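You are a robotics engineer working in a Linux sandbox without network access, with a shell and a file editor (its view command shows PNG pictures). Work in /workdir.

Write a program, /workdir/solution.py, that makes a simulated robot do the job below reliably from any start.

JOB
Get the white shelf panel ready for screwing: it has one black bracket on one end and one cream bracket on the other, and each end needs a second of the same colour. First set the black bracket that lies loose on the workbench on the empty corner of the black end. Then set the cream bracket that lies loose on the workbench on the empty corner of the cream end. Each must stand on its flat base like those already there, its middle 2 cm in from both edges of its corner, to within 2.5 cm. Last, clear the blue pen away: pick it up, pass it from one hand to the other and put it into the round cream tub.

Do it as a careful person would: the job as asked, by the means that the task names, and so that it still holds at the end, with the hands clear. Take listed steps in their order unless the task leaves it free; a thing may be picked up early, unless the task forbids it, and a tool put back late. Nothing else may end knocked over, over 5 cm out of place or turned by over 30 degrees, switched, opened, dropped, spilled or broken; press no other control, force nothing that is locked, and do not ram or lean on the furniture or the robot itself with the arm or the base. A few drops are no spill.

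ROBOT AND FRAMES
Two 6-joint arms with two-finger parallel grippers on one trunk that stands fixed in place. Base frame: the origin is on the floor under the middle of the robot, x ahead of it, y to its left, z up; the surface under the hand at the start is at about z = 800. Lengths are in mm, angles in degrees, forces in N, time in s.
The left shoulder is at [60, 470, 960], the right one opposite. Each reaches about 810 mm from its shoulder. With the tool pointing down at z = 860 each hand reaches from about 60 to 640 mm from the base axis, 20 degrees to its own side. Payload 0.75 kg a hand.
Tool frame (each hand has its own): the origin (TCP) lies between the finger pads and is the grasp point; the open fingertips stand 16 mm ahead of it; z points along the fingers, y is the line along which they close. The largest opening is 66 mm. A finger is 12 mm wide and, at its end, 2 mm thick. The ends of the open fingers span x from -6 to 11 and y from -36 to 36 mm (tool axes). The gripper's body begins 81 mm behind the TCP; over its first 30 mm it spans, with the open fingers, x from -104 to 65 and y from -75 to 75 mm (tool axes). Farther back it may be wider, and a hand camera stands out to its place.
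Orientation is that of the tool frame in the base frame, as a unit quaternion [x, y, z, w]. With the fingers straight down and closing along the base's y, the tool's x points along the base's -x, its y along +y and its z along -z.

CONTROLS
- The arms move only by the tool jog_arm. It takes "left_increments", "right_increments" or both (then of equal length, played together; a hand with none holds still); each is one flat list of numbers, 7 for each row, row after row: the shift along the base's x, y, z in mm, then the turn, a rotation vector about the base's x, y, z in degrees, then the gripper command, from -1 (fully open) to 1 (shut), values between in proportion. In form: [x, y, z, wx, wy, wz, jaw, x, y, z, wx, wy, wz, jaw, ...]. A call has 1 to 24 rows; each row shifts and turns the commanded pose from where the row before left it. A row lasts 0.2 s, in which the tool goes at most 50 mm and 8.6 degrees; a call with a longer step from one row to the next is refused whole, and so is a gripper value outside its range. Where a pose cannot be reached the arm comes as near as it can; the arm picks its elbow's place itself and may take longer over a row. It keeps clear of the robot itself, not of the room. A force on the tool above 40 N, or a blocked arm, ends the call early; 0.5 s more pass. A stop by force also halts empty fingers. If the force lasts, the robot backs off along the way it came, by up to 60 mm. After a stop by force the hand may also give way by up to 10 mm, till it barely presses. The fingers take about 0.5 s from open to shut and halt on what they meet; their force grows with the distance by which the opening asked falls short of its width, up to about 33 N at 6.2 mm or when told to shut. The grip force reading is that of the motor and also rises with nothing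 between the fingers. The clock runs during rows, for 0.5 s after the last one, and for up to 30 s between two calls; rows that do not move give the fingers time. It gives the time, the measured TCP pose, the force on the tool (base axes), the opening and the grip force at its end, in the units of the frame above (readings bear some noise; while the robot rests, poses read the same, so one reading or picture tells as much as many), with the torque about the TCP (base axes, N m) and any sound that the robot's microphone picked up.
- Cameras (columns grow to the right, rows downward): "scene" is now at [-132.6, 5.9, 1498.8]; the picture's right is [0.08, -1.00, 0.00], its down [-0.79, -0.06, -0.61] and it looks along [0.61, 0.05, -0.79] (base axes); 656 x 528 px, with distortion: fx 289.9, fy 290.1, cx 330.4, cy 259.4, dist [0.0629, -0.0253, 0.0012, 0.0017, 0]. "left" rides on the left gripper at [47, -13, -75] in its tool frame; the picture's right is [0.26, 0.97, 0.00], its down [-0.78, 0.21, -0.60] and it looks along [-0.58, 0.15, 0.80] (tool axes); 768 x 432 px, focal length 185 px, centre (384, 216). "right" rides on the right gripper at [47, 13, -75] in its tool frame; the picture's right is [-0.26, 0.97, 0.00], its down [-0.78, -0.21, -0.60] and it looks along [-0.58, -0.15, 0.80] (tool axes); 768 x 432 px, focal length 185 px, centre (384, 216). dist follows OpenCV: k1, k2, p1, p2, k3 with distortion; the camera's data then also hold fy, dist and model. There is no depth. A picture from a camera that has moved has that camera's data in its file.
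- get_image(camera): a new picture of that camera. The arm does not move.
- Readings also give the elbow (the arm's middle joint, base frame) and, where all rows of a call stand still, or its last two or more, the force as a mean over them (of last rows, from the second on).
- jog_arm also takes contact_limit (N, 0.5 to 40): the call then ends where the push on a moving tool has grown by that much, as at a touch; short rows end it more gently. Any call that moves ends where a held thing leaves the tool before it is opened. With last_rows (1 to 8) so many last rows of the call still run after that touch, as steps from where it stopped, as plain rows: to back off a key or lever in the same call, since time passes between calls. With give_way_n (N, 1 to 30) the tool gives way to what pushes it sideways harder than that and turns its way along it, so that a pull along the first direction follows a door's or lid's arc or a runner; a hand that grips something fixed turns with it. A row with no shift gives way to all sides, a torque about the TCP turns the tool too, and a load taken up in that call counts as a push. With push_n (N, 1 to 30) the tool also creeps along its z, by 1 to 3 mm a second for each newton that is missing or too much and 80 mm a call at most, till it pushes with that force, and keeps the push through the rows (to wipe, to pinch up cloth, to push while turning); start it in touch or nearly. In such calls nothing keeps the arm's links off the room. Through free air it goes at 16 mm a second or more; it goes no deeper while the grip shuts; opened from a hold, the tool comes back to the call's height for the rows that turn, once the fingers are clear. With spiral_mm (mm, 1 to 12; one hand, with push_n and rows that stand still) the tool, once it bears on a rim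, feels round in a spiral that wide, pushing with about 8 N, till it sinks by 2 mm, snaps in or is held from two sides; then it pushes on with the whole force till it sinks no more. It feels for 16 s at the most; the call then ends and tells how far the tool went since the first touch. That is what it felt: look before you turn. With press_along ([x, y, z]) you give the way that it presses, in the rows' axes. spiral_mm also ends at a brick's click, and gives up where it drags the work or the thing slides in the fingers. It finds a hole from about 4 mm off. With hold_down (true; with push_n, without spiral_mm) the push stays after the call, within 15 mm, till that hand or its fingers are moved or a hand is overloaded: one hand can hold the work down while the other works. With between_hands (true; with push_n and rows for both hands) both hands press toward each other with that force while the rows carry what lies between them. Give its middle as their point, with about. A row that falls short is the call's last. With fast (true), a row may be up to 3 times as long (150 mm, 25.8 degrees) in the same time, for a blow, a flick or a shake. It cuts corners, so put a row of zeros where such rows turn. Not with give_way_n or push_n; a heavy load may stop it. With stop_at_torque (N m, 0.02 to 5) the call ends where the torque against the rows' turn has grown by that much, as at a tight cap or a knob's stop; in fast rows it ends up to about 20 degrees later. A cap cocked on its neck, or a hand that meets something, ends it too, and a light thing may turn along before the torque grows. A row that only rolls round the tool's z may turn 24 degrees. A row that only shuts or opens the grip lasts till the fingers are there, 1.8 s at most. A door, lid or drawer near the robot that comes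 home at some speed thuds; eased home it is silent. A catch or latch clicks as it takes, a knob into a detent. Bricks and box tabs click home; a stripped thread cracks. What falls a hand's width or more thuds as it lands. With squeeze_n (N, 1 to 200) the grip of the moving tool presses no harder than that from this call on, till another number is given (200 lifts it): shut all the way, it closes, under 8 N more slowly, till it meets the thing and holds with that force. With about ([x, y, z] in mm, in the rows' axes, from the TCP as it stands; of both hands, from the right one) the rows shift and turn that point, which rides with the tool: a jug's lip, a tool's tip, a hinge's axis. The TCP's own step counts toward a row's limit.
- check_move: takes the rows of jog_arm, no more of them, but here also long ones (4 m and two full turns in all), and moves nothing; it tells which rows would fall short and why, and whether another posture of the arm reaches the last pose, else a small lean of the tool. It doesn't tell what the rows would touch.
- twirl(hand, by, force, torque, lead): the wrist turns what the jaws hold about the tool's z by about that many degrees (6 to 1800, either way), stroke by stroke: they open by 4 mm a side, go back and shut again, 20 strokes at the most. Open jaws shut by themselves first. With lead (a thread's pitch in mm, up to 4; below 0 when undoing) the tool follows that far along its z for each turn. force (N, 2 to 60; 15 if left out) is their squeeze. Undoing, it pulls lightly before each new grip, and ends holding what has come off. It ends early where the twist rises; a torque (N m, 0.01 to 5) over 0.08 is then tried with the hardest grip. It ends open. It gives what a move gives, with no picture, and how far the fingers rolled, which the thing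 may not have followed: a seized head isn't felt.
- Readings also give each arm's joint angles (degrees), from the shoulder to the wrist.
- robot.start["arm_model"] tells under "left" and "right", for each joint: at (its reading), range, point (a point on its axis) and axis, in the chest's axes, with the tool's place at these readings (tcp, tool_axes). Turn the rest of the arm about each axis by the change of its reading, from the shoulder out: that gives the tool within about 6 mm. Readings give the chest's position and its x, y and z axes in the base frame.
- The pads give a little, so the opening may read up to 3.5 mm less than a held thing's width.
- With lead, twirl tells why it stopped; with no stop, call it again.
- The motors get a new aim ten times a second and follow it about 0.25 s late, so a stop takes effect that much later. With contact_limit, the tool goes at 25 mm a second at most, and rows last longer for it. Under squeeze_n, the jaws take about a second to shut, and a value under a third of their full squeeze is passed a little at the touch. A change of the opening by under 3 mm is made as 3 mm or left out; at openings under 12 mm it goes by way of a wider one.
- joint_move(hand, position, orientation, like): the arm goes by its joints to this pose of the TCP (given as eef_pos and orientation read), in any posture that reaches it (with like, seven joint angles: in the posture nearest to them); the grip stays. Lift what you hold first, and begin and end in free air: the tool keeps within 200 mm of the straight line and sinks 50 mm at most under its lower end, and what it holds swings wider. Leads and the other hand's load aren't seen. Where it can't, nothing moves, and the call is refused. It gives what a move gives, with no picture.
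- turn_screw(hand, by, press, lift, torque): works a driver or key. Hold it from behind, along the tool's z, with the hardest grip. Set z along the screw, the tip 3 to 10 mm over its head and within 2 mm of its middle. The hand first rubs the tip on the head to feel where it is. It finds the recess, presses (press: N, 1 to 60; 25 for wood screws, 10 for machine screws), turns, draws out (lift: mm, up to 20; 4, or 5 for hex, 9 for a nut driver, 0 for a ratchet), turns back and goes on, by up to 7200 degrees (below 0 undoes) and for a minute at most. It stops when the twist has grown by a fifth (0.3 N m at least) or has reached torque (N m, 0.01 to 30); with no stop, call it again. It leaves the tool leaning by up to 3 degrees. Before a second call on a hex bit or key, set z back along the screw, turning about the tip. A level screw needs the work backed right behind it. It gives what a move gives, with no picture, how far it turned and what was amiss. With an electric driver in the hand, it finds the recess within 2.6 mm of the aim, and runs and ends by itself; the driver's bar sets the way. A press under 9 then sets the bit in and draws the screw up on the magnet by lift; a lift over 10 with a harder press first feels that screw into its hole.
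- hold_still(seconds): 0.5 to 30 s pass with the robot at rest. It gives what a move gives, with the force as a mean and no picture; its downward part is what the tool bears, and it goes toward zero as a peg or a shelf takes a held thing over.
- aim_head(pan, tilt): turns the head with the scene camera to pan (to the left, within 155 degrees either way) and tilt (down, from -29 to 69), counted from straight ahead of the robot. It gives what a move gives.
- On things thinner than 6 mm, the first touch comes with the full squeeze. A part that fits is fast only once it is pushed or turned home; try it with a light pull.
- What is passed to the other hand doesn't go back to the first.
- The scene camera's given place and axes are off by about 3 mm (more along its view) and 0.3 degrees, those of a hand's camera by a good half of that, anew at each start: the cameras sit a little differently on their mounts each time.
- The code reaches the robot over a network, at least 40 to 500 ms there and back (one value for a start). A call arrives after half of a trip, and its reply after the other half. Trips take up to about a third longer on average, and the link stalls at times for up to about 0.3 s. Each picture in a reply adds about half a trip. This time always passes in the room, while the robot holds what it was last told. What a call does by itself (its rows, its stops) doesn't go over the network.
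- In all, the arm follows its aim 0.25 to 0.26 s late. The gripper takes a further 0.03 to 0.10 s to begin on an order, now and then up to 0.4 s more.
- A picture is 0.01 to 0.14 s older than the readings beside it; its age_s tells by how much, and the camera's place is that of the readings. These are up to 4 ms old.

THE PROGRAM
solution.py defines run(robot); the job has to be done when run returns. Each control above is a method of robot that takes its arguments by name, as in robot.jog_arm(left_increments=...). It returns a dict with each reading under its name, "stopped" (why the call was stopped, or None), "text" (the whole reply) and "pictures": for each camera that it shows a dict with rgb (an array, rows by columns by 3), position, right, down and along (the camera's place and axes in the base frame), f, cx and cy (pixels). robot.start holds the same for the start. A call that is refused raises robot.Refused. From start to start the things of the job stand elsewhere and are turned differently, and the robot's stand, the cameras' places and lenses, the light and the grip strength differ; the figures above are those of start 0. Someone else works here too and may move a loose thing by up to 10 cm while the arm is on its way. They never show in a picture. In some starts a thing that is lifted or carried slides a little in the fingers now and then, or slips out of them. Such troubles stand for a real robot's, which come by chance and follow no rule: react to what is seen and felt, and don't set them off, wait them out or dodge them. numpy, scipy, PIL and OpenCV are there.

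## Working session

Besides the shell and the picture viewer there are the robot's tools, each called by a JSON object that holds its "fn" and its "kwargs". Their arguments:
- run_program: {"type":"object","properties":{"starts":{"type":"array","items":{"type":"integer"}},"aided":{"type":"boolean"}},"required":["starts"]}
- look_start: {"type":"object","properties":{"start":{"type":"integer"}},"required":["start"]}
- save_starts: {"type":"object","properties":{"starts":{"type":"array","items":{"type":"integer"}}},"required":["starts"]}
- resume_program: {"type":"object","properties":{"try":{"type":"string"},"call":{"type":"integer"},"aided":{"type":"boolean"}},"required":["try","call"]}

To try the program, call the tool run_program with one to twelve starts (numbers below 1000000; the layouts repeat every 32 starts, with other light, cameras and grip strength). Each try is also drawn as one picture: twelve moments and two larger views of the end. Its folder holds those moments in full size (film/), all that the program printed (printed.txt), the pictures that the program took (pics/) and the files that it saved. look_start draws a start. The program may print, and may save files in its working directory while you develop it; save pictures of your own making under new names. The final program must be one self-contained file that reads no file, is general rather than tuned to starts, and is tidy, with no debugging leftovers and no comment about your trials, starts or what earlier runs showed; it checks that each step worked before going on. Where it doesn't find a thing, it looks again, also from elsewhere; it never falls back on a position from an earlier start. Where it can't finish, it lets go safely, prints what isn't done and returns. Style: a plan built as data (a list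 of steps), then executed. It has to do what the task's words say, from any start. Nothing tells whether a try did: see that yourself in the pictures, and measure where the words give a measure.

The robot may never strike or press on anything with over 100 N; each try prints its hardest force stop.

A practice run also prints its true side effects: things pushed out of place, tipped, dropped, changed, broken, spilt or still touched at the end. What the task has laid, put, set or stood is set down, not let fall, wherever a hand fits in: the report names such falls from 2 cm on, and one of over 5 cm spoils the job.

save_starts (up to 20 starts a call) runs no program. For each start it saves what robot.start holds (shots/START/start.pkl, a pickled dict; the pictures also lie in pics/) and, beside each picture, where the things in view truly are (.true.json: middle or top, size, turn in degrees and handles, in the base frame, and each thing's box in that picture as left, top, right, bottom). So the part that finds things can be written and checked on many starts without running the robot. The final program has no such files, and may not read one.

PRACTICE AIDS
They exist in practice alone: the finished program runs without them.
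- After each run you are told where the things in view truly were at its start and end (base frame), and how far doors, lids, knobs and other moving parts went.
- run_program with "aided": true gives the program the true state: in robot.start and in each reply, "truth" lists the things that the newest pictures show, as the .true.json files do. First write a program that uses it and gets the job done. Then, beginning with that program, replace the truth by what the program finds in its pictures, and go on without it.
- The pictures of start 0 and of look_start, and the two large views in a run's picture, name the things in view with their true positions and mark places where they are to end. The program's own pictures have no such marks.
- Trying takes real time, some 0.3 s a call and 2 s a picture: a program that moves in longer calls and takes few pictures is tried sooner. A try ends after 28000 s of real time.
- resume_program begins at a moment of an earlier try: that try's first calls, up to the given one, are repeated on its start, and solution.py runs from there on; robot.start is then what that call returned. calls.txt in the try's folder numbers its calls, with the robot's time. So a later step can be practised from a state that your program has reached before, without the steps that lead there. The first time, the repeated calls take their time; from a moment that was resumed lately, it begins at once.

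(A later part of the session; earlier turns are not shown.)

{"fn": "run_program", "kwargs": {"starts": [1,10,11], "aided": true}}

```text
start 1: the program ran to its end; ended at 451 s after 297 calls; force stops 0; side effects: none; picture: runs/010_start1/film.png
truly, at the start (base frame, mm): shelf bracket middle [322.0, -207.0, 809.0], turned -84.0 degrees; shelf panel face top [382.0, 7.0, 810.0], turned -45.0 degrees; shelf bracket middle [453.0, 140.0, 809.0], turned -90.0 degrees; ballpoint pen middle [324.0, -127.0, 804.0], turned 95.0 degrees; screw tub middle [639.0, 234.0, 843.0], turned 132.0 degrees; shelf bracket middle [242.0, 91.0, 819.0], turned -90.0 degrees; shelf panel middle [382.0, 7.0, 805.0], turned -45.0 degrees; shelf bracket middle [529.0, -79.0, 819.0], turned -135.0 degrees; crumpled paper wipe middle [435.0, 407.0, 812.0], its own corners [[419.0, 455.0, 808.0], [402.0, 350.0, 805.0], [475.0, 361.0, 813.0], [450.0, 468.0, 815.0]], 67% lying open; steel pincers middle [443.0, 442.0, 805.0], turned -155.0 degrees; pincers handle middle [448.0, 456.0, 804.0], turned to -0.0 degrees (shut 0.0, open 30.0); spray button middle [705.0, 140.0, 915.0], slid to -0.0 (shut 0.0, open 4.0); sprayer collar middle [705.0, 140.0, 898.0], turned 110.0 degrees
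truly, at the end (base frame, mm): shelf bracket middle [470.0, -137.0, 819.0], turned 98.0 degrees; shelf panel face top [392.0, 6.0, 810.0], turned -44.0 degrees; shelf bracket middle [313.0, 149.0, 819.0], turned 154.0 degrees; ballpoint pen middle [656.0, 228.0, 863.0], turned -171.0 degrees; screw tub middle [639.0, 234.0, 843.0], turned 132.0 degrees; screw box middle [365.0, 579.0, 828.0], turned -66.0 degrees; crumpled paper wipe middle [435.0, 407.0, 812.0], its own corners [[419.0, 455.0, 808.0], [402.0, 350.0, 805.0], [475.0, 361.0, 813.0], [450.0, 468.0, 815.0]], 67% lying open; pincers handle middle [448.0, 456.0, 804.0], turned to -0.0 degrees (shut 0.0, open 30.0); steel pincers middle [443.0, 442.0, 805.0], turned -155.0 degrees; plastic sliver middle [479.0, 551.0, 803.0], turned -61.0 degrees; notched plastic strip middle [414.0, 686.0, 801.0], turned -64.0 degrees; long drawer board middle [626.0, -454.0, 885.0], turned -6.0 degrees; marking gauge strip middle [556.0, 446.0, 804.0], turned -102.0 degrees; long drawer board middle [626.0, -452.0, 875.0], turned -6.0 degrees; long drawer board middle [628.0, -453.0, 865.0], turned -6.0 degrees; long drawer board middle [627.0, -449.0, 855.0], turned -6.0 degrees
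truly, parts that move: pincers handle turns from 0 (shut) to 30 (open) degrees: -0 at the start, -0 to -0 on the way, -0 at the end; spray button slides from 0 (shut) to 4 (open) mm: -0 at the start, -0 to -0 on the way, -0 at the end; tape hook slides from 0 (shut) to 400 (open) mm: -0 at the start, -0 to -0 on the way, -0 at the end; tape lock slides from 0 (shut) to 7 (open) mm: 0 at the start, 0 to 0 on the way, 0 at the end
Setback: INJECTED drop
Setback: the black bracket is not on its corner yet
Setback: INJECTED drop
Setback: INJECTED drop

start 10: the program ran to its end; ended at 870 s after 464 calls; force stops 0; side effects: spare bracket on the floor; spare bracket was dropped, not set down; picture: runs/010_start10/film.png
truly, at the start (base frame, mm): shelf bracket middle [419.0, -393.0, 809.0], turned 172.0 degrees; shelf panel face top [382.0, -93.0, 810.0], turned -45.0 degrees; shelf bracket middle [453.0, 40.0, 809.0], turned -90.0 degrees; ballpoint pen middle [324.0, -227.0, 804.0], turned 95.0 degrees; screw tub middle [617.0, -17.0, 843.0], turned 107.0 degrees; shelf bracket middle [242.0, -9.0, 819.0], turned -90.0 degrees; shelf panel middle [382.0, -93.0, 805.0], turned -45.0 degrees; crumpled paper wipe middle [435.0, 307.0, 812.0], its own corners [[419.0, 355.0, 808.0], [402.0, 250.0, 805.0], [475.0, 261.0, 813.0], [450.0, 368.0, 815.0]], 67% lying open; shelf bracket middle [529.0, -179.0, 819.0], turned -135.0 degrees; steel pincers middle [443.0, 342.0, 805.0], turned -155.0 degrees; pincers handle middle [448.0, 356.0, 804.0], turned to 0.0 degrees (shut 0.0, open 30.0); spray button middle [705.0, 40.0, 915.0], slid to -0.0 (shut 0.0, open 4.0)
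truly, at the end (base frame, mm): shelf bracket middle [455.0, -238.0, 819.0], turned -85.0 degrees; shelf panel face top [382.0, -93.0, 810.0], turned -45.0 degrees; ballpoint pen middle [324.0, -227.0, 804.0], turned 95.0 degrees; screw tub middle [617.0, -17.0, 843.0], turned 107.0 degrees; screw box middle [365.0, 479.0, 828.0], turned -66.0 degrees; notched plastic strip middle [414.0, 586.0, 801.0], turned -64.0 degrees; plastic sliver middle [479.0, 451.0, 803.0], turned -61.0 degrees; pincers handle middle [448.0, 356.0, 804.0], turned to 0.0 degrees (shut 0.0, open 30.0); crumpled paper wipe middle [435.0, 307.0, 812.0], its own corners [[419.0, 355.0, 808.0], [402.0, 250.0, 805.0], [475.0, 261.0, 813.0], [450.0, 368.0, 815.0]], 67% lying open; steel pincers middle [443.0, 342.0, 805.0], turned -155.0 degrees; long drawer board middle [626.0, -554.0, 885.0], turned -6.0 degrees; long drawer board middle [626.0, -552.0, 875.0], turned -6.0 degrees; marking gauge strip middle [556.0, 346.0, 804.0], turned -102.0 degrees; long drawer board middle [628.0, -553.0, 865.0], turned -6.0 degrees; long drawer board middle [627.0, -549.0, 855.0], turned -6.0 degrees; long drawer board middle [630.0, -551.0, 845.0], turned -6.0 degrees
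truly, parts that move: pincers handle turns from 0 (shut) to 30 (open) degrees: 0 at the start, 0 to 0 on the way, 0 at the end; spray button slides from 0 (shut) to 4 (open) mm: -0 at the start, -0 to -0 on the way, -0 at the end; tape hook slides from 0 (shut) to 400 (open) mm: -0 at the start, -0 to -0 on the way, -0 at the end; battery release button slides from 0 (shut) to 4 (open) mm: -0 at the start, -0 to -0 on the way, -0 at the end
Setback: INJECTED drop
Setback: the cream bracket is not where it was
Setback: INJECTED drop
Setback: the cream bracket is out of reach
Setback: the cream bracket is not where it was
Setback: the cream bracket was not found
Setback: the cream bracket was not found
Setback: the cream bracket is not where it was
Not done: set the cream bracket on the empty corner of the cream end
Not done: pass the pen from one hand to the other and put it into the tub
Not done: see that both brackets still stand on their corners

start 11: the program ran to its end; ended at 414 s after 247 calls; force stops 0; side effects: spare bracket tipped; picture: runs/010_start11/film.png
truly, at the start (base frame, mm): shelf bracket middle [359.0, -268.0, 809.0], turned -56.0 degrees; shelf panel face top [382.0, -43.0, 810.0], turned -45.0 degrees; shelf bracket middle [453.0, 90.0, 809.0], turned -90.0 degrees; ballpoint pen middle [324.0, -177.0, 804.0], turned 95.0 degrees; screw tub middle [577.0, 185.0, 843.0], turned 90.0 degrees; shelf bracket middle [242.0, 41.0, 819.0], turned -90.0 degrees; shelf panel middle [382.0, -43.0, 805.0], turned -45.0 degrees; shelf bracket middle [529.0, -129.0, 819.0], turned -135.0 degrees; crumpled paper wipe middle [435.0, 358.0, 812.0], its own corners [[419.0, 405.0, 808.0], [402.0, 300.0, 805.0], [475.0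, 311.0, 813.0], [450.0, 418.0, 815.0]], 67% lying open; steel pincers middle [443.0, 392.0, 805.0], turned -155.0 degrees; pincers handle middle [448.0, 406.0, 804.0], turned to 0.0 degrees (shut 0.0, open 30.0)
truly, at the end (base frame, mm): shelf bracket middle [458.0, -185.0, 819.0], turned -79.0 degrees; shelf panel face top [384.0, -42.0, 810.0], turned -45.0 degrees; shelf bracket middle [358.0, -157.0, 812.0], turned 24.0 degrees; ballpoint pen middle [326.0, -205.0, 804.0], turned 92.0 degrees; screw tub middle [577.0, 185.0, 843.0], turned 90.0 degrees; screw box middle [364.0, 530.0, 828.0], turned -66.0 degrees; crumpled paper wipe middle [435.0, 358.0, 812.0], its own corners [[419.0, 405.0, 808.0], [402.0, 300.0, 805.0], [475.0, 311.0, 813.0], [450.0, 418.0, 815.0]], 67% lying open; pincers handle middle [448.0, 406.0, 804.0], turned to 0.0 degrees (shut 0.0, open 30.0); steel pincers middle [443.0, 392.0, 805.0], turned -155.0 degrees; plastic sliver middle [479.0, 501.0, 803.0], turned -61.0 degrees; notched plastic strip middle [414.0, 636.0, 801.0], turned -64.0 degrees; long drawer board middle [626.0, -503.0, 885.0], turned -6.0 degrees; long drawer board middle [626.0, -501.0, 875.0], turned -6.0 degrees; marking gauge strip middle [556.0, 396.0, 804.0], turned -102.0 degrees; long drawer board middle [628.0, -503.0, 865.0], turned -6.0 degrees; long drawer board middle [627.0, -499.0, 855.0], turned -6.0 degrees
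truly, parts that move: pincers handle turns from 0 (shut) to 30 (open) degrees: 0 at the start, 0 to 0 on the way, 0 at the end; tape hook slides from 0 (shut) to 400 (open) mm: -0 at the start, -0 to -0 on the way, -0 at the end; spray button slides from 0 (shut) to 4 (open) mm: -0 at the start, -0 to -0 on the way, -0 at the end
Setback: INJECTED drop
Setback: the black bracket is not on its corner yet
Setback: INJECTED drop
Setback: the cream bracket is not where it was
Setback: the cream bracket is not where it was
Setback: the cream bracket is not where it was
Setback: the cream bracket is not where it was
Setback: the cream bracket is not where it was
Setback: the cream bracket is not where it was
Not done: set the cream bracket on the empty corner of the cream end
Not done: pass the pen from one hand to the other and put it into the tub
Not done: see that both brackets still stand on their corners
```

```bash
cd /workdir && wc -l parts/*.py && ls runs | tail -20
```

```text
   14 parts/dev_rec.py
    7 parts/dev_tail.py
   28 parts/inj1.py
  109 parts/p1_base.py
  142 parts/p2a_view.py
  132 parts/p2b_panel.py
  184 parts/p2c_bracket.py
  140 parts/p2d_pen.py
  217 parts/p3_arm.py
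   99 parts/p4_grips.py
  431 parts/p5_job.py
 1503 total
003_start3
003_start5
006_start1
006_start2
007_start1
008_start0
008_start2
008_start3
008_start4
008_start5
008_start6
009_start0
009_start3
009_start5
009_start7
009_start8
009_start9
010_start1
010_start10
010_start11
```

```bash
cd /workdir && cat parts/p5_job.py
```

```text
# ---------------------------------------------------------------- the job

class Job:
    """What is known of the bench, and the actions that the plan is made of.

    An action raises Setback where it did not work, and does nothing where it is not needed,
    so that a step can always be begun anew.
    """

    HEAD_AIMS = ((0, 50), (12, 46), (-12, 54))
    VANTAGES = ((380, 330), (380, 80), (520, 200))
    HANDOVER = np.array([385.0, 0.0, 1000.0])

    def __init__(self, robot):
        self.robot = robot
        self.arms = [Arm(robot, "left"), Arm(robot, "right")]
        self.head_aims = itertools.cycle(self.HEAD_AIMS)
        self.scene = self.panel = self.corners = self.clutter = self.tub = None
        self.setting = self.setter = None
        self.done = set()
        self.marks = {}
        self.last_seen = {}
        self.pen_owner = None

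    # ---- looking

    def turn_head(self):
        pan, tilt = next(self.head_aims)
        self.robot.aim_head(pan=pan, tilt=tilt)

    def overview(self):
        return View(self.robot.get_image(camera="scene")["pictures"]["scene"])

    def hand_views(self):
        """What the free hands see from above the bench, one picture after another."""
        for (x, y), arm in itertools.product(self.VANTAGES, self.arms):
            if all(other.parked for other in self.arms) and not arm.load:
                point = np.array([x, y * np.sign(arm.shoulder[1]), 1050])
                arm.travel(frame(point, tool_axes(arm.heading_to(point), 10)))
                view = arm.picture()
                arm.withdraw()
                yield view

    def seek(self, finder, what):
        for view in itertools.chain([self.scene], self.hand_views()):
            found = finder(view)
            if found is not None:
                return found
        raise Setback(f"{what} was not found")

    def panel_in(self, view):
        """The panel's pose in a view, with its ends the same way round as before."""
        panel = find_panel(view)
        if panel is not None and self.panel is not None and panel[:3, 0] @ self.panel[:3, 0] < 0:
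            panel = panel @ frame(axes=turn_z(180))
        return panel

    def corners_in(self, view):
        panel = self.panel if view is self.scene else self.panel_in(view)
        return None if panel is None else find_corners(view, panel)

    def survey(self):
        """Clears the view and takes stock of the bench."""
        for arm in sorted(self.arms, key=lambda arm: bool(arm.load)):
            arm.withdraw()
        self.scene = self.overview()
        self.panel = self.seek(self.panel_in, "the panel")
        self.corners = self.corners or self.seek(self.corners_in, "a bracket on each end")
        self.tub = None
        if all(arm.parked for arm in self.arms):
            self.clutter = Clutter(self.scene, self.panel)
        if not any(arm.load for arm in self.arms):
            self.check_nothing_undone()

    def look_at(self, arm, spot, height):
        """A hand's view of a spot from so high above it."""
        looks = [backed_off(frame(spot, tool_axes(arm.heading_to(spot), tilt)),
                            height / np.cos(np.radians(tilt))) for tilt in range(0, 46, 5)]
        arm.travel(min(looks, key=lambda look: self.clutter.round_hand(look)
                       - min(arm.ease(look), 18)))
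        return arm.picture()

    def holder(self, thing):
        return next((arm for arm in self.arms if arm.load and arm.load.thing == thing), None)

    # ---- brackets

    def standing_brackets(self, panel=None):
        """Where the brackets are that must stay put."""
        places = [corners.taken for corners in self.corners.values()]
        places += [corners.empty for colour, corners in self.corners.items() if colour in self.done]
        return out_of(self.panel if panel is None else panel, places)

    def bracket_spots(self, colour):
        """Places where the loose bracket may be, each the likeliest in a new picture."""
        if colour in self.last_seen:
            yield self.last_seen.pop(colour)
        tried = []
        for view in itertools.chain((self.overview() for _ in range(4)), self.hand_views()):
            for spot in spot_brackets(view, self.panel, colour):
                if (apart(self.standing_brackets(), spot).min() > 45
                        and all(apart(other, spot) > 18 for other in tried)
                        and min(apart(arm.shoulder, spot) for arm in self.arms) < 720):
                    tried.append(spot)
                    yield spot
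                    break

    def bracket_in(self, view, near, reach, **options):
        """The poses of a bracket and of the panel, if that is near; None for what isn't seen."""
        panel = None
        if beyond_panel(self.panel, near) < reach + 25:
            panel = panel_close_up(view, self.panel, near)
        if panel is not None:
            hide_panel_edges(view, panel)
        if panel is None or beyond_panel(self.panel, near) > 0:
            return fit_bracket(view, near, reach, **options), panel
        # On the white face few edges may show, and the panel gives the level better than they do.
        bracket = fit_bracket(view, near, reach, least=28, **options)
        if bracket is not None:
            foot = out_of(panel, into(panel, bracket[:3, 3]) * [1, 1, 0])
            level = BRACKET.resting(foot, bracket[:3, :3])[2, 3]
            bracket[:3, 3] = view.on_level(view.project(bracket[:3, 3]), level)[0]
        return bracket, panel

    def inspect(self, arm, spot, colour):
        """As bracket_in, from a safe height and then close by; None if the loose one isn't there."""
        arm.open_to(50)
        for height, reach in ((175, 45), (80, 25)):
            spot = np.r_[spot[:2], surface_under(self.panel, spot) + Bracket.HALF[2]]
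            view = self.look_at(arm, spot, height)
            bracket, panel = self.bracket_in(view, spot, reach)
            if bracket is None or bracket_colour(view, bracket) != colour:
                return None
            spot = bracket[:3, 3]
            if apart(self.standing_brackets(panel), spot).min() < 35:
                return None
        return bracket, panel

    def find_bracket(self, colour):
        """Inspects likely places, each with the arm that could best take the bracket from it."""
        goal = out_of(self.panel, self.corners[colour].empty)
        for spot in self.bracket_spots(colour):
            arm = min(self.arms, key=lambda arm: max(apart(arm.shoulder, spot),
                                                     min(apart(arm.shoulder, goal), 690)))
            found = self.inspect(arm, spot, colour)
            if found:
                return arm, *found
            arm.withdraw()
        raise Setback(f"the {colour} bracket was not found")

    def is_on_corner(self, colour, bracket, panel):
        return (bracket is not None and panel is not None and stands(bracket)
                and apart(into(panel, bracket[:3, 3]), self.corners[colour].empty) < 11)

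    def pick_bracket(self, colour):
        if self.holder(f"{colour} bracket"):
            return
        arm, bracket, panel = self.find_bracket(colour)
        self.setter = arm
        if self.is_on_corner(colour, bracket, panel):
            self.last_seen[colour] = bracket[:3, 3]
            return
        # A bracket that must be stood up or change hands goes by way of the panel's middle.
        places = [self.corners[colour].empty] * int(stands(bracket)) + [np.zeros(3)]
        inward = self.panel[:3, :3] @ unit(-np.sign(self.corners[colour].empty))
        options = [(cost + 100 * rank, (place, *move)) for rank, place in enumerate(places)
                   for cost, move in bracket_moves(arm, bracket, out_of(self.panel, place),
                                                   inward, self.clutter)]
        place, grip, axes = cheapest(options, f"the {colour} bracket")
        hold = np.linalg.inv(bracket) @ grip
        self.setting = BRACKET.resting(place, self.panel[:3, :3].T @ axes)

        arm.open_to(42)
        arm.move(backed_off(grip, 85))
        for distance in (35, 0):
            arm.move(backed_off(bracket @ hold, distance), speed=8)
            bracket = self.refit_bracket(arm, bracket, colour)
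        if (np.abs(into(bracket @ hold, arm.pose[:3, 3])) > [3.5, 7, 3.5]).any():
            arm.move(bracket @ hold)
        held = np.linalg.inv(hold)
        held[[0, 2], 3] = into(arm.pose, bracket[:3, 3])[[0, 2]]
        arm.grip(f"{colour} bracket", held, 2 * Bracket.HALF)

    def refit_bracket(self, arm, bracket, colour):
        found, _ = self.bracket_in(arm.picture(), bracket[:3, 3], 14, rests=[bracket[:3, :3]])
        if found is not None and stands(found) and found[:3, 0] @ bracket[:3, 0] < 0:
            found = found @ frame(axes=turn_z(180))
        if found is None or abs(step_between(bracket, found)[5]) > 15:
            raise Setback(f"the {colour} bracket is not where it was")
        return found

    def carry(self, arm, goal):
        """Takes a bracket to above a pose, no higher than the things on the way make it need."""
        start, end = (arm.pose @ arm.load.pose)[:3, 3], (goal @ arm.load.pose)[:3, 3]
        route = np.concatenate([circle(point * [1, 1, 0], 35)[::4]
                                for point in np.linspace(start, end, 20)])
        route = route[apart(route, start) > 45]
        level = PANEL_Z + 20
        if len(route) and apart(route[:, None], self.standing_brackets()).min() < 25:
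            level += 2 * Bracket.HALF[2]
        while len(route) and self.clutter.at(route + (level - 10) * UP) > 1:
            level += 20
        for pose, middle in ((arm.pose, start), (goal, end)):
            arm.move(shifted(pose, (level + Bracket.HALF[2] - middle[2]) * UP), speed=12)

    def set_bracket(self, colour):
        arm = self.holder(f"{colour} bracket")
        if not arm:
            return
        place = self.setting[:3, 3]
        release = self.panel @ self.setting @ np.linalg.inv(arm.load.pose)
        # From a little aside, the fingers do not hide the corner.
        self.carry(arm, release @ frame([-32, 0, 0]))
        panel = self.panel
        if place[:2].any():
            view = arm.picture()
            view.hide(out_of(arm.pose @ arm.load.pose, 1.25 * BRACKET.points))
            panel = panel_close_up(view, self.panel, out_of(self.panel, place))
            if panel is None:
                raise Setback("the panel is not where it was")
        release = shifted(release, out_of(panel, place) - out_of(self.panel, place))
        arm.move(shifted(release, 22 * UP), speed=12)
        arm.touch_down(release, doubt=12)
        self.last_seen[colour] = (arm.pose @ arm.load.pose)[:3, 3]
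        arm.open_to(arm.gap + 14)
        arm.move(backed_off(arm.pose, 40), speed=8)

    def check_bracket(self, colour):
        """Looks at the bracket that was just set down, close by and then in the overview."""
        arm, corner = self.setter, self.corners[colour].empty
        arm.open_to(50)
        arm.move(arm.pose @ frame([-15, 0, -15]))
        bracket, panel = self.bracket_in(arm.picture(), self.last_seen[colour], 20, favour=1.4)
        measured = bracket is not None and panel is not None
        if bracket is not None and not stands(bracket):
            raise Setback(f"the {colour} bracket does not stand on its base")
        if measured and not self.is_on_corner(colour, bracket, panel):
            raise Setback(f"the {colour} bracket is not on its corner yet")
        arm.withdraw()
        (strength,), (mark,) = corner_marks(self.overview(), self.panel, [corner])
        if strength > LEAST_MARK:
            self.marks[colour] = mark
        elif not measured:
            raise Setback(f"the {colour} bracket does not show on its corner")
        self.last_seen[colour] = out_of(self.panel, corner)

    def check_nothing_undone(self):
        for colour in self.done & set(self.marks):
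            (strength,), (mark,) = corner_marks(self.scene, self.panel,
                                                [self.corners[colour].empty])
            if strength < LEAST_MARK / 2 or apart(mark, self.marks[colour]) > 12:
                self.done.remove(colour)
                raise Setback(f"the {colour} bracket has moved off its corner")

    # ---- the pen

    def pick_pen(self):
        if self.holder("pen") or self.pen_owner and self.sees_pen_in_tub():
            return
        self.locate_tub()
        pen = self.seek(lambda view: spot_pen(view, self.tub), "the pen")
        pen[2, 3] = surface_under(self.panel, pen[:3, 3]) + PEN_RADIUS
        arm = self.pen_owner or self.choose_giver(pen[:3, 3])
        arm.open_to(60)
        pen = fit_pen([self.look_at(arm, pen[:3, 3], 180)], pen, [15, 15, 0, 0, 0, 8])
        options = pen_grips(arm, pen, not self.pen_owner, self.clutter, self.panel)
        pen, grip = cheapest(options, "the pen")
        hold = np.linalg.inv(pen) @ grip

        arm.open_to(40)
        arm.travel(backed_off(frame(out_of(pen, [20, 0, 0]), grip[:3, :3]), 90))
        pen = fit_pen([arm.picture()], pen, [15, 15, 3, 0, 0, 8])
        arm.move(backed_off(pen @ hold, 30), speed=12)
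        pen = fit_pen([arm.picture()], pen, [4, 6, 0, 0, 0, 4])
        arm.open_to(32)
        arm.touch_down(pen @ hold, doubt=12)
        pen[2, 3] += arm.pose[2, 3] - (pen @ hold)[2, 3]
        pen = fit_pen([arm.picture()], pen, [4, 4, 0, 0, 0, 4])
        arm.grip("pen", np.linalg.inv(hold), [2 * PEN_RADIUS])
        arm.move(shifted(arm.pose, 40 * UP), speed=8)

    def choose_giver(self, pen):
        """The hand that picks the pen up, so that the other one can reach the tub."""
        return min(itertools.permutations(self.arms),
                   key=lambda pair: max(apart(pair[0].shoulder, pen) + 150,
                                        apart(pair[1].shoulder, self.tub)))[0]

    def pass_pen(self):
        if self.pen_owner:
            return
        giver = self.holder("pen")
        taker = next(arm for arm in self.arms if arm is not giver)
        take = frame(self.HANDOVER, tool_axes(bearing(giver.shoulder - taker.shoulder), 75))
        offered = take @ frame(PEN_SEAT, turn_y(PEN_SLANT - 90)) @ frame([PEN_GRIP, 0, 0])
        offer = offered @ np.linalg.inv(giver.load.pose)
        giver.rise_to(offer[2, 3])
        giver.move(offer, speed=16)

        taker.open_to(48)
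        taker.move(backed_off(take, 150))
        pen, pivot, free_ends = giver.pose @ giver.load.pose, [PEN_GRIP, 0, 0], (True, False)
        for stances, spread in (([(-10, -50, -115), (-10, 50, -115)], [20, 20, 20, 0, 15, 8]),
                                ([(-20, 35, -60), (-20, -35, -60)], [8, 8, 8, 0, 8, 5]),
                                ([(0, 0, -45)], [2, 5, 2, 0, 2, 2]),
                                ([(0, 0, 0)], [2, 4, 2, 0, 2, 2])):
            views = []
            for stance in stances:
                taker.move(taking_pose(pen, take) @ frame(stance), speed=12)
                views.append(taker.picture())
            pen = fit_pen(views, pen, spread, pivot, free_ends)
        miss = out_of(pen, [-PEN_GRIP, 0, 0]) - out_of(taker.pose, PEN_SEAT)
        if np.linalg.norm(miss) > 5:
            taker.move(shifted(taker.pose, miss))
        held = np.linalg.inv(taker.pose) @ pen
        slant = bearing(held[[2, 0], 0])
        taker.grip("pen", frame(held[:3, 3] * [1, 0, 1], turn_y(slant - 90)), [2 * PEN_RADIUS])
        giver.open_to(44)
        self.pen_owner = taker
        giver.withdraw()

    def locate_tub(self):
        if self.tub is None:
            self.tub = self.seek(find_tub, "the tub")

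    def look_into_tub(self):
        """The view of the tub from the hand that has or had the pen, and the tub's place in it."""
        self.locate_tub()
        arm = self.pen_owner
        looks = [frame(self.tub + TUB_HEIGHT * UP, tool_axes(arm.heading_to(self.tub), tilt))
                 @ frame([-12, 0, -155 / np.cos(np.radians(tilt))]) for tilt in range(30, 56, 5)]
        arm.travel(max(looks, key=lambda look: min(arm.ease(look), 18)))
        view = arm.picture()
        tub = find_tub(view, self.tub, level_doubt=8.0)
        if tub is None:
            raise Setback("the tub is not where it was")
        return view, tub

    def put_pen(self):
        arm = self.holder("pen")
        if not arm:
            return
        view, tub = self.look_into_tub()
        self.check_held_pen(arm, view)
        above, inside = cheapest(pen_insertions(arm, tub), "the tub")
        arm.move(above, speed=14)
        if not (tub_is_at(self.overview(), self.tub, 6) or tub_is_at(arm.picture(), tub, 14)):
            raise Setback("the tub is not where it was")
        arm.touch_down(inside, doubt=14)
        shown = find_tub(self.overview())
        if shown is not None and 25 < apart(shown, self.tub) < 130:
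            raise Setback("the tub was moved")
        arm.open_to(40)
        arm.move(shifted(arm.pose, 70 * UP), speed=10)

    @staticmethod
    def check_held_pen(arm, view):
        pen = fit_pen([view], arm.pose @ arm.load.pose, [4, 1.5, 2, 0, 12, 1.5],
                      [-PEN_GRIP, 0, 0], (False, True))
        arm.load = Load("pen", np.linalg.inv(arm.pose) @ pen)

    def sees_pen_in_tub(self):
        seen = shows_pen_in_tub(*self.look_into_tub())
        self.pen_owner.withdraw()
        return seen

    def check_pen(self):
        if not self.sees_pen_in_tub():
            raise Setback("the pen is not in the tub")

    # ---- giving up

    def let_go(self, arm):
        """Lays what a hand still holds on the middle of the panel and takes the hand away."""
        if arm.load:
            point = self.panel[:3, 3] + 10 * UP
            axes = min((tool_axes(arm.heading_to(point), pitch) for pitch in PITCHES),
                       key=lambda axes: -abs((axes @ arm.load.pose[:3, :3])[2, 2]))
            goal = frame(point - axes @ arm.load.pose[:3, 3], axes)
            arm.travel(shifted(goal, 40 * UP))
            arm.touch_down(goal, doubt=25)
            arm.open_to(40)
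        arm.withdraw()


# ---------------------------------------------------------------- the plan

Step = namedtuple("Step", "name aim actions")

PLAN = [
    Step("black", "set the black bracket on the empty corner of the black end",
         [(Job.survey,), (Job.pick_bracket, "black"), (Job.set_bracket, "black"),
          (Job.check_bracket, "black")]),
    Step("cream", "set the cream bracket on the empty corner of the cream end",
         [(Job.survey,), (Job.pick_bracket, "cream"), (Job.set_bracket, "cream"),
          (Job.check_bracket, "cream")]),
    Step("pen", "pass the pen from one hand to the other and put it into the tub",
         [(Job.survey,), (Job.pick_pen,), (Job.pass_pen,), (Job.put_pen,), (Job.check_pen,)]),
    Step("review", "see that both brackets still stand on their corners", [(Job.survey,)]),
]
TRIES = 7


def attempt(job, actions):
    """Works through some actions; tells whether they all worked."""
    try:
        for action, *arguments in actions:
            action(job, *arguments)
        return True
    except (Setback, job.robot.Refused) as setback:
        print(f"Setback: {setback}")
        job.turn_head()
        return False


def run(robot):
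    job = Job(robot)
    job.turn_head()
    failures = Counter()
    remaining = PLAN
    while remaining and max(failures.values(), default=0) < TRIES:
        step = remaining[0]
        if attempt(job, step.actions):
            job.done.add(step.name)
        else:
            failures[step.name] += 1
        remaining = [step for step in PLAN if step.name not in job.done]
    for arm in sorted(job.arms, key=lambda arm: bool(arm.load)):
        any(attempt(job, [(Job.let_go, arm)]) for _ in range(3))
    for step in remaining:
        print(f"Not done: {step.aim}")
```

```bash
cd /workdir && cat parts/p1_base.py parts/p3_arm.py parts/p4_grips.py
```

```text
"""Sets two brackets on a shelf panel, then passes a pen from hand to hand into a tub.

Lengths are in mm and angles in degrees. Poses are 4 x 4 matrices, in the base frame
unless they are said to be in a tool's frame.
"""
import itertools
from collections import Counter, namedtuple

import cv2
import numpy as np
from scipy import ndimage
from scipy.optimize import least_squares, minimize
from scipy.spatial.transform import Rotation

BENCH_Z = 800.0
PANEL_LENGTH, PANEL_WIDTH, PANEL_THICKNESS = 350.0, 137.0, 10.0
PANEL_Z = BENCH_Z + PANEL_THICKNESS
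INSET = 20.0
PEN_LENGTH, PEN_RADIUS = 127.0, 4.3  # the length is that of the blue part, without the nib
TUB_RADIUS, TUB_FOOT_RADIUS, TUB_HEIGHT, TUB_FLOOR = 37.5, 34.0, 85.0, 12.0

FULL_GAP = 66.0
FINGERTIP, FINGER_WIDTH = np.array([3.0, 0.0, 16.0]), 12.0
UP = np.array([0.0, 0.0, 1.0])


class Setback(Exception):
    """A step did not work out; it may be tried again after a new look."""


# ---------------------------------------------------------------- geometry

def unit(vectors):
    return vectors / (np.linalg.norm(vectors, axis=-1, keepdims=True) + 1e-12)


def turn(rotation_vector):
    return cv2.Rodrigues(np.radians(np.asarray(rotation_vector, float)))[0]


def turn_vector(rotation):
    return Rotation.from_matrix(rotation).as_rotvec(degrees=True)


def turn_x(angle):
    return turn([angle, 0, 0])


def turn_y(angle):
    return turn([0, angle, 0])


def turn_z(angle):
    return turn([0, 0, angle])


def bearing(vector):
    return np.degrees(np.arctan2(vector[1], vector[0]))


def frame(origin=(0, 0, 0), axes=np.eye(3)):
    pose = np.eye(4)
    pose[:3, :3], pose[:3, 3] = axes, origin
    return pose


def twist(values):
    """The pose for a shift and a rotation vector."""
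    return frame(values[:3], turn(values[3:]))


def step_between(start, end):
    """The shift and the rotation vector, in base axes, from one pose to another."""
    return np.r_[end[:3, 3] - start[:3, 3], turn_vector(end[:3, :3] @ start[:3, :3].T)]


def stepped(pose, step):
    return frame(pose[:3, 3] + step[:3], turn(step[3:]) @ pose[:3, :3])


def shifted(pose, shift):
    return frame(pose[:3, 3] + shift, pose[:3, :3])


def backed_off(tool, distance):
    return shifted(tool, -distance * tool[:3, 2])


def about(pivot, motion):
    return frame(pivot) @ motion @ frame(-np.asarray(pivot))


def apart(one, other):
    """The distance between points as seen from above."""
    return np.linalg.norm((one - other)[..., :2], axis=-1)


def out_of(pose, points):
    return np.asarray(points) @ pose[:3, :3].T + pose[:3, 3]


def into(pose, points):
    return (np.asarray(points) - pose[:3, 3]) @ pose[:3, :3]


def tool_axes(heading, tilt, roll=0.0):
    """Fingers down, swung up by `tilt` towards `heading`, the hand camera underneath."""
    return turn_z(heading) @ turn_y(180 - tilt) @ turn_z(roll)


# ---------------------------------------------------------------- arms

Load = namedtuple("Load", "thing pose")


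class Kinematics:
    """Closed-form model of one arm: waist, shoulder, elbow and a three-axis wrist."""

    JOINTS = [0, 1, 3, 4, 5, 6]
    LOWEST = np.array([-165, -90, 42, -125, 12, -168])
    HIGHEST = np.array([165, 66, 168, 125, 112, 168])

    def __init__(self, model, chest):
        points = np.array(model["point"])[self.JOINTS]
        upper = points[2] - points[1]
        self.shoulder = points[1] + chest
        self.upper = np.linalg.norm(upper)
        self.fore = np.linalg.norm(points[4] - points[2])
        self.hand = np.linalg.norm(model["tcp"] - points[4])
        self.mirror = np.sign(model["axis"][0][2])
        ahead = turn_z(self.mirror * model["at"][0])[:, 0]
        self.crook = bearing([upper @ ahead, upper[2]]) + model["at"][1]

    def pose_at(self, joints):
        waist, shoulder, elbow, forearm, wrist, roll = joints
        plane = turn_z(self.mirror * waist)
        upper = plane @ turn_y(shoulder - self.crook)
        fore = plane @ turn_y(shoulder + elbow - 90)
        hand = fore @ turn_x(self.mirror * forearm) @ turn_y(wrist) @ turn_x(self.mirror * roll)
        reach = self.upper * upper[:, 0] + self.fore * fore[:, 0] + self.hand * hand[:, 0]
        return frame(self.shoulder + reach, hand @ turn_y(90))

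    def joints_for(self, pose):
        reach = pose[:3, 3] - self.hand * pose[:3, 2] - self.shoulder
        span, heading = np.linalg.norm(reach), bearing(reach)
        rise = np.degrees(np.arcsin(reach[2] / span))
        links = np.array([self.upper, self.fore])
        cosines = (links ** 2 + span ** 2 - links[::-1] ** 2) / (2 * links * span)
        over, under = np.degrees(np.arccos(np.clip(cosines, -1, 1)))
        shoulder = self.crook - rise - over
        bend = (turn_z(heading) @ turn_y(under - rise)).T @ pose[:3, :3] @ turn_y(-90)
        return np.array([self.mirror * heading, shoulder, 90 - shoulder + under - rise,
                         self.mirror * bearing([-bend[2, 0], bend[1, 0]]),
                         np.degrees(np.arccos(np.clip(bend[0, 0], -1, 1))),
                         self.mirror * bearing([bend[0, 2], bend[0, 1]])])

    def ease(self, *poses):
        """How many degrees the tightest joint has to spare; below 0 is out of reach."""
        joints = np.array([self.joints_for(pose) for pose in poses])
        return np.minimum(joints - self.LOWEST, self.HIGHEST - joints).min()

    def nearest_joints(self, pose):
        return np.clip(self.joints_for(pose), self.LOWEST, self.HIGHEST)

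    def lifted(self, pose, z):
        """The pose raised to a level, and drawn in so that the arm stays well bent."""
        inward = unit((self.shoulder - pose[:3, 3]) * [1, 1, 0])
        poses = [shifted(pose, (z - pose[2, 3]) * UP + way * inward) for way in range(0, 200, 10)]
        return max(poses, key=lambda pose: min(self.joints_for(pose)[2], self.LOWEST[2] + 20))

    def heading_to(self, point):
        return bearing(point - self.shoulder)


class Arm(Kinematics):
    """Moves one hand, making up for the joints' friction.

    The readings are some millimetres off, but so is the hand's camera: what that camera
    finds close by is where the hand has to go by its readings.
    """

    # How far a joint's command lies beyond the joint while its angle falls, and while it rises.
    LAG = np.array([[-0.22, -2.35, -0.7, -0.15, -0.2, -0.2], [0.25, -0.2, 0.15, 0.15, 0.2, 0.25]])
    TRANSIT_Z = 1000.0
    EMPTY_GAP = 4.0

    def __init__(self, robot, side):
        super().__init__(robot.start["arm_model"][side], robot.start["chest position"])
        self.robot, self.side = robot, side
        self.lag = self.LAG.copy()
        self.jaw = -1.0
        self.load = None
        self.parked = False
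        self.take(robot.start)
        self.command = self.pose

    def take(self, reply):
        axes = Rotation.from_quat(reply[self.side + "_orientation"]).as_matrix()
        self.pose = frame(reply[self.side + "_eef_pos"], axes)
        self.joints = self.joints_for(self.pose)
        self.gap = reply[self.side + "_finger_gap"]

    def take_move(self, reply):
        """Takes the readings after a move and makes sure that it went as commanded."""
        self.take(reply)
        if reply["stopped"] or "out of reach" in reply["text"]:
            self.command = self.pose
            raise Setback(f"the {self.side} arm {reply['stopped'] or 'fell short'}")
        if self.load and self.gap < self.EMPTY_GAP:
            self.command = self.pose
            raise Setback(f"the {self.load.thing} slipped out of the {self.side} hand")

    def play(self, commands):
        """Leads the commanded pose through these poses, one row each where the limits allow."""
        rows, last = [], self.command
        for command in commands:
            step = step_between(last, command)
            parts = int(max(np.linalg.norm(step[:3]) / 48, np.linalg.norm(step[3:]) / 8.3)) + 1
            rows += [step / parts] * parts
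            last = command
        self.parked = False
        for first in range(0, len(rows), 24):
            batch = rows[first:first + 24]
            numbers = [float(value) for row in batch for value in (*row, self.jaw)]
            self.take_move(self.robot.jog_arm(**{self.side + "_increments": numbers}))
            for row in batch:
                self.command = stepped(self.command, row)

    def commands_for(self, path):
        """The poses to command so that the joints take this path in spite of their lag."""
        lead = np.clip(self.joints_for(self.command) - self.joints, *self.lag)
        last = self.joints.copy()
        for joints in path:
            moving = np.abs(joints - last) > 0.06
            lead = np.where(moving, np.where(joints > last, self.lag[1], self.lag[0]), lead)
            last[moving] = joints[moving]
            yield self.pose_at(joints + lead)

    def learn_lag(self, before):
        lead = self.joints_for(self.command) - self.joints
        for way, moved in enumerate((self.joints < before - 0.3, self.joints > before + 0.3)):
            moved &= np.abs(lead - self.lag[way]) < np.abs(lead - self.lag[1 - way])
            self.lag[way, moved] += 0.3 * (lead - self.lag[way])[moved]
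        self.lag = np.clip(self.lag, self.LAG - 0.7, self.LAG + 0.7)

    def move(self, goal, speed=22.0):
        """Goes to a pose: the tool on a straight line, the wrist the way its joints allow."""
        start = self.joints
        sweep = self.nearest_joints(goal) - start
        line = goal[:3, 3] - self.pose[:3, 3]
        count = int(max(np.linalg.norm(line), 3.5 * np.abs(sweep).max()) / speed) + 3
        path = []
        for share in (1 - np.cos(np.pi * np.arange(1, count + 1) / count)) / 2:
            axes = self.pose_at(start + share * sweep)[:3, :3]
            path.append(self.nearest_joints(frame(self.pose[:3, 3] + share * line, axes)))
        self.play(self.commands_for(path))
        self.learn_lag(start if count < 4 else path[-4])

    def rise_to(self, z):
        if self.pose[2, 3] < z - 20:
            self.move(self.lifted(self.pose, z))

    def travel(self, goal):
        """Goes to a pose over the top of whatever stands on the bench."""
        self.rise_to(max(self.TRANSIT_Z, goal[2, 3]))
        if goal[2, 3] < self.TRANSIT_Z - 20:
            self.move(self.lifted(goal, self.TRANSIT_Z))
        self.move(goal)

    def touch_down(self, goal, doubt=8.0):
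        """Comes down on a pose whose level is in doubt, till the hand sinks no more."""
        self.move(shifted(goal, doubt * UP), speed=8)
        step, levels = 2.0, [self.pose[2, 3]]
        path = [self.joints_for(shifted(self.pose, -depth * UP))
                for depth in np.arange(step, levels[0] - goal[2, 3] + doubt + 2 * step, step)]
        for command in list(self.commands_for(path)):
            self.play([command])
            levels.append(self.pose[2, 3])
            if len(levels) > 3 and levels[-3] - levels[-1] < 0.7 * step:
                self.play([shifted(self.command, 4 * step * UP)])
                return

    def swing(self, goal):
        """Goes through free air by the joints, which also makes the commanded pose known."""
        joints = self.nearest_joints(goal)
        goal = self.pose_at(joints)
        quaternion = Rotation.from_matrix(goal[:3, :3]).as_quat()
        self.take_move(self.robot.joint_move(hand=self.side, position=goal[:3, 3].tolist(),
                                             orientation=quaternion.tolist(),
                                             like=np.insert(joints, 2, 0.0).tolist()))
        self.command = goal

    def withdraw(self):
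        """Leaves the work and, unless it carries a bracket, the scene camera's view of it."""
        self.take(self.robot.hold_still(seconds=0.5))
        if self.load and self.gap < self.EMPTY_GAP or not self.load and self.gap < 25:
            self.open_to(32)
        if self.parked:
            return
        if self.load and self.load.thing != "pen":
            self.rise_to(PANEL_Z + 60)
            self.swing(self.pose)
            return
        if self.pose[2, 3] < self.TRANSIT_Z + 20:
            self.move(shifted(self.pose, 90 * UP) if self.load else backed_off(self.pose, 50))
        self.rise_to(self.TRANSIT_Z + 50)
        self.swing(frame([380 if self.load else 290, self.shoulder[1], 1120], tool_axes(0, 12)))
        self.parked = True

    def open_to(self, gap):
        self.load = None
        self.jaw = 1 - 2 * gap / FULL_GAP
        self.play([self.command] * 3)

    def grip(self, thing, pose, widths):
        """Shuts on a thing that has this pose in the tool's frame and one of these widths."""
        self.open_to(0)
        if not min(widths) - 3.5 < self.gap < max(widths) + 4:
            raise Setback(f"the {self.side} hand missed the {thing}")
        self.load = Load(thing, pose)

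    def picture(self):
        view = View(self.robot.get_image(camera=self.side)["pictures"][self.side])
        view.hide_fingers(self.pose, self.gap)
        return view


# ---------------------------------------------------------------- choosing grips

PITCHES = (0, 10, -10, 20, -20, 30, -35, 45)
PEN_GRIP = 41.0  # how far from the pen's middle either hand holds it
PEN_SLANT = 38.0  # between the pen and the fingers of the hand that takes it over
PEN_SEAT = np.array([3.0, 0.0, 4.0])  # where it then crosses those fingers


def cheapest(options, what):
    """The best of some pairs of a cost and a choice."""
    cost, choice = min(options, key=lambda option: option[0], default=(np.inf, None))
    if cost == np.inf:
        raise Setback(f"{what} is out of reach")
    return choice


def strain(arm, *poses):
    """A cost that grows as joints come near their limits."""
    ease = arm.ease(*poses)
    return np.inf if ease < 0 else max(18 - ease, 0)


def grip_pose(point, closing, pitch, drop):
    """The tool's pose with `point` between the fingers, whose tips end `drop` lower."""
    axes = np.c_[np.cross(UP, closing), closing, -UP] @ turn_y(-pitch)
    overlap = (drop - FINGER_WIDTH / 2 * abs(axes[2, 0])) / -axes[2, 2]
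    return frame(point - axes @ (FINGERTIP - [0, 0, overlap]), axes)


def bracket_moves(arm, bracket, place, inward, clutter):
    """Costs of ways to take a bracket to a place, each with the grip and its axes at the place.

    The hand's camera sees the panel's edges best from the `inward` side of the place.
    A bracket that has fallen over is turned towards upright by as much as the hand can pitch.
    """
    for axis, sign, pitch in itertools.product((1, 0), (1, -1), PITCHES):
        closing = sign * bracket[:3, axis]
        if abs(closing[2]) > 0.1:
            continue
        mouth = bracket[:3, 2]
        righting = np.clip(bearing([mouth[2], np.cross(mouth, UP) @ closing]),
                           -np.ptp(PITCHES), np.ptp(PITCHES))
        if not min(PITCHES) - 1 < pitch - righting < max(PITCHES) + 1:
            continue
        grip = grip_pose(bracket[:3, 3], closing, pitch, 3.0 + abs(pitch) / 20)
        cost = (strain(arm, grip, backed_off(grip, 40)) + 2 * clutter.round_hand(grip)
                + 0.2 * abs(pitch) + 6 * (axis == 0))
        for spin in range(0, 360, 15):
            axes = turn_z(spin) @ turn(righting * closing) @ bracket[:3, :3]
            release = BRACKET.resting(place, axes) @ np.linalg.inv(bracket) @ grip
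            sweep = np.abs(arm.joints_for(release) - arm.joints_for(grip))[3:].sum()
            yield (cost + strain(arm, release, shifted(release, 30 * UP), backed_off(release, 50))
                   + 2 * clutter.round_hand(release) - 3 * release[:3, 0] @ inward
                   + 0.01 * sweep), (grip, axes)


def pen_grips(arm, pen, to_pass, clutter, panel):
    """Costs of ways to take up the pen, each with the pen's pose and the grip.

    To be passed on, its long end lies away from the hand's camera; to be put away, towards it.
    """
    along, best_pitch = (PEN_GRIP, 0) if to_pass else (-PEN_GRIP, -35)
    for spin, pitch in itertools.product((0, 180), PITCHES):
        turned = pen @ frame(axes=turn_z(spin))
        point = out_of(turned, [along, 0, 0])
        grip = grip_pose(point, -turned[:3, 1], pitch, PEN_RADIUS)
        ledge = any(surface_under(panel, point + side * turned[:3, 1])
                    > surface_under(panel, point) for side in (-20, 20))
        yield (strain(arm, grip, backed_off(grip, 60)) + 2 * clutter.round_hand(grip)
               + 0.3 * abs(pitch - best_pitch) + 20 * ledge), (turned, grip)


def taking_pose(pen, like):
    """The tool's pose for taking over a pen that is held out, turned as little from `like` as may be."""
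    closing = unit(like[:3, 1] - pen[:3, 0] * (pen[:3, 0] @ like[:3, 1]))
    axes = turn(np.degrees(np.cross(like[:3, 1], closing))) @ like[:3, :3]
    return frame(out_of(pen, [-PEN_GRIP, 0, 0]) - axes @ PEN_SEAT, axes)


def pen_insertions(arm, tub):
    """Costs of ways to stand the held pen in the tub, each with the poses above and in it.

    The pen is best let go leaning, much as it will come to rest.
    """
    held, depth = arm.load.pose, TUB_HEIGHT - TUB_FLOOR
    for swerve, tilt in itertools.product(range(-45, 46, 15), range(0, 81, 4)):
        axes = tool_axes(arm.heading_to(tub) + swerve, tilt)
        pointing, tip = axes @ held[:3, 0], axes @ out_of(held, PEN_ENDS[1])
        lean = np.degrees(np.arccos(-pointing[2]))
        if lean > 30:
            continue
        above = frame(tub + (TUB_HEIGHT + 30) * UP - tip, axes)
        inside = frame(tub + (TUB_FLOOR + depth / 2) * UP - tip
                       - pointing / pointing[2] * depth / 2, axes)
        sweep = np.abs(arm.joints_for(above) - arm.joints).max()
        yield (strain(arm, above, inside) + 0.4 * abs(lean - 18) + 0.15 * tilt
               + 0.03 * abs(swerve) + 0.02 * sweep), (above, inside)
```

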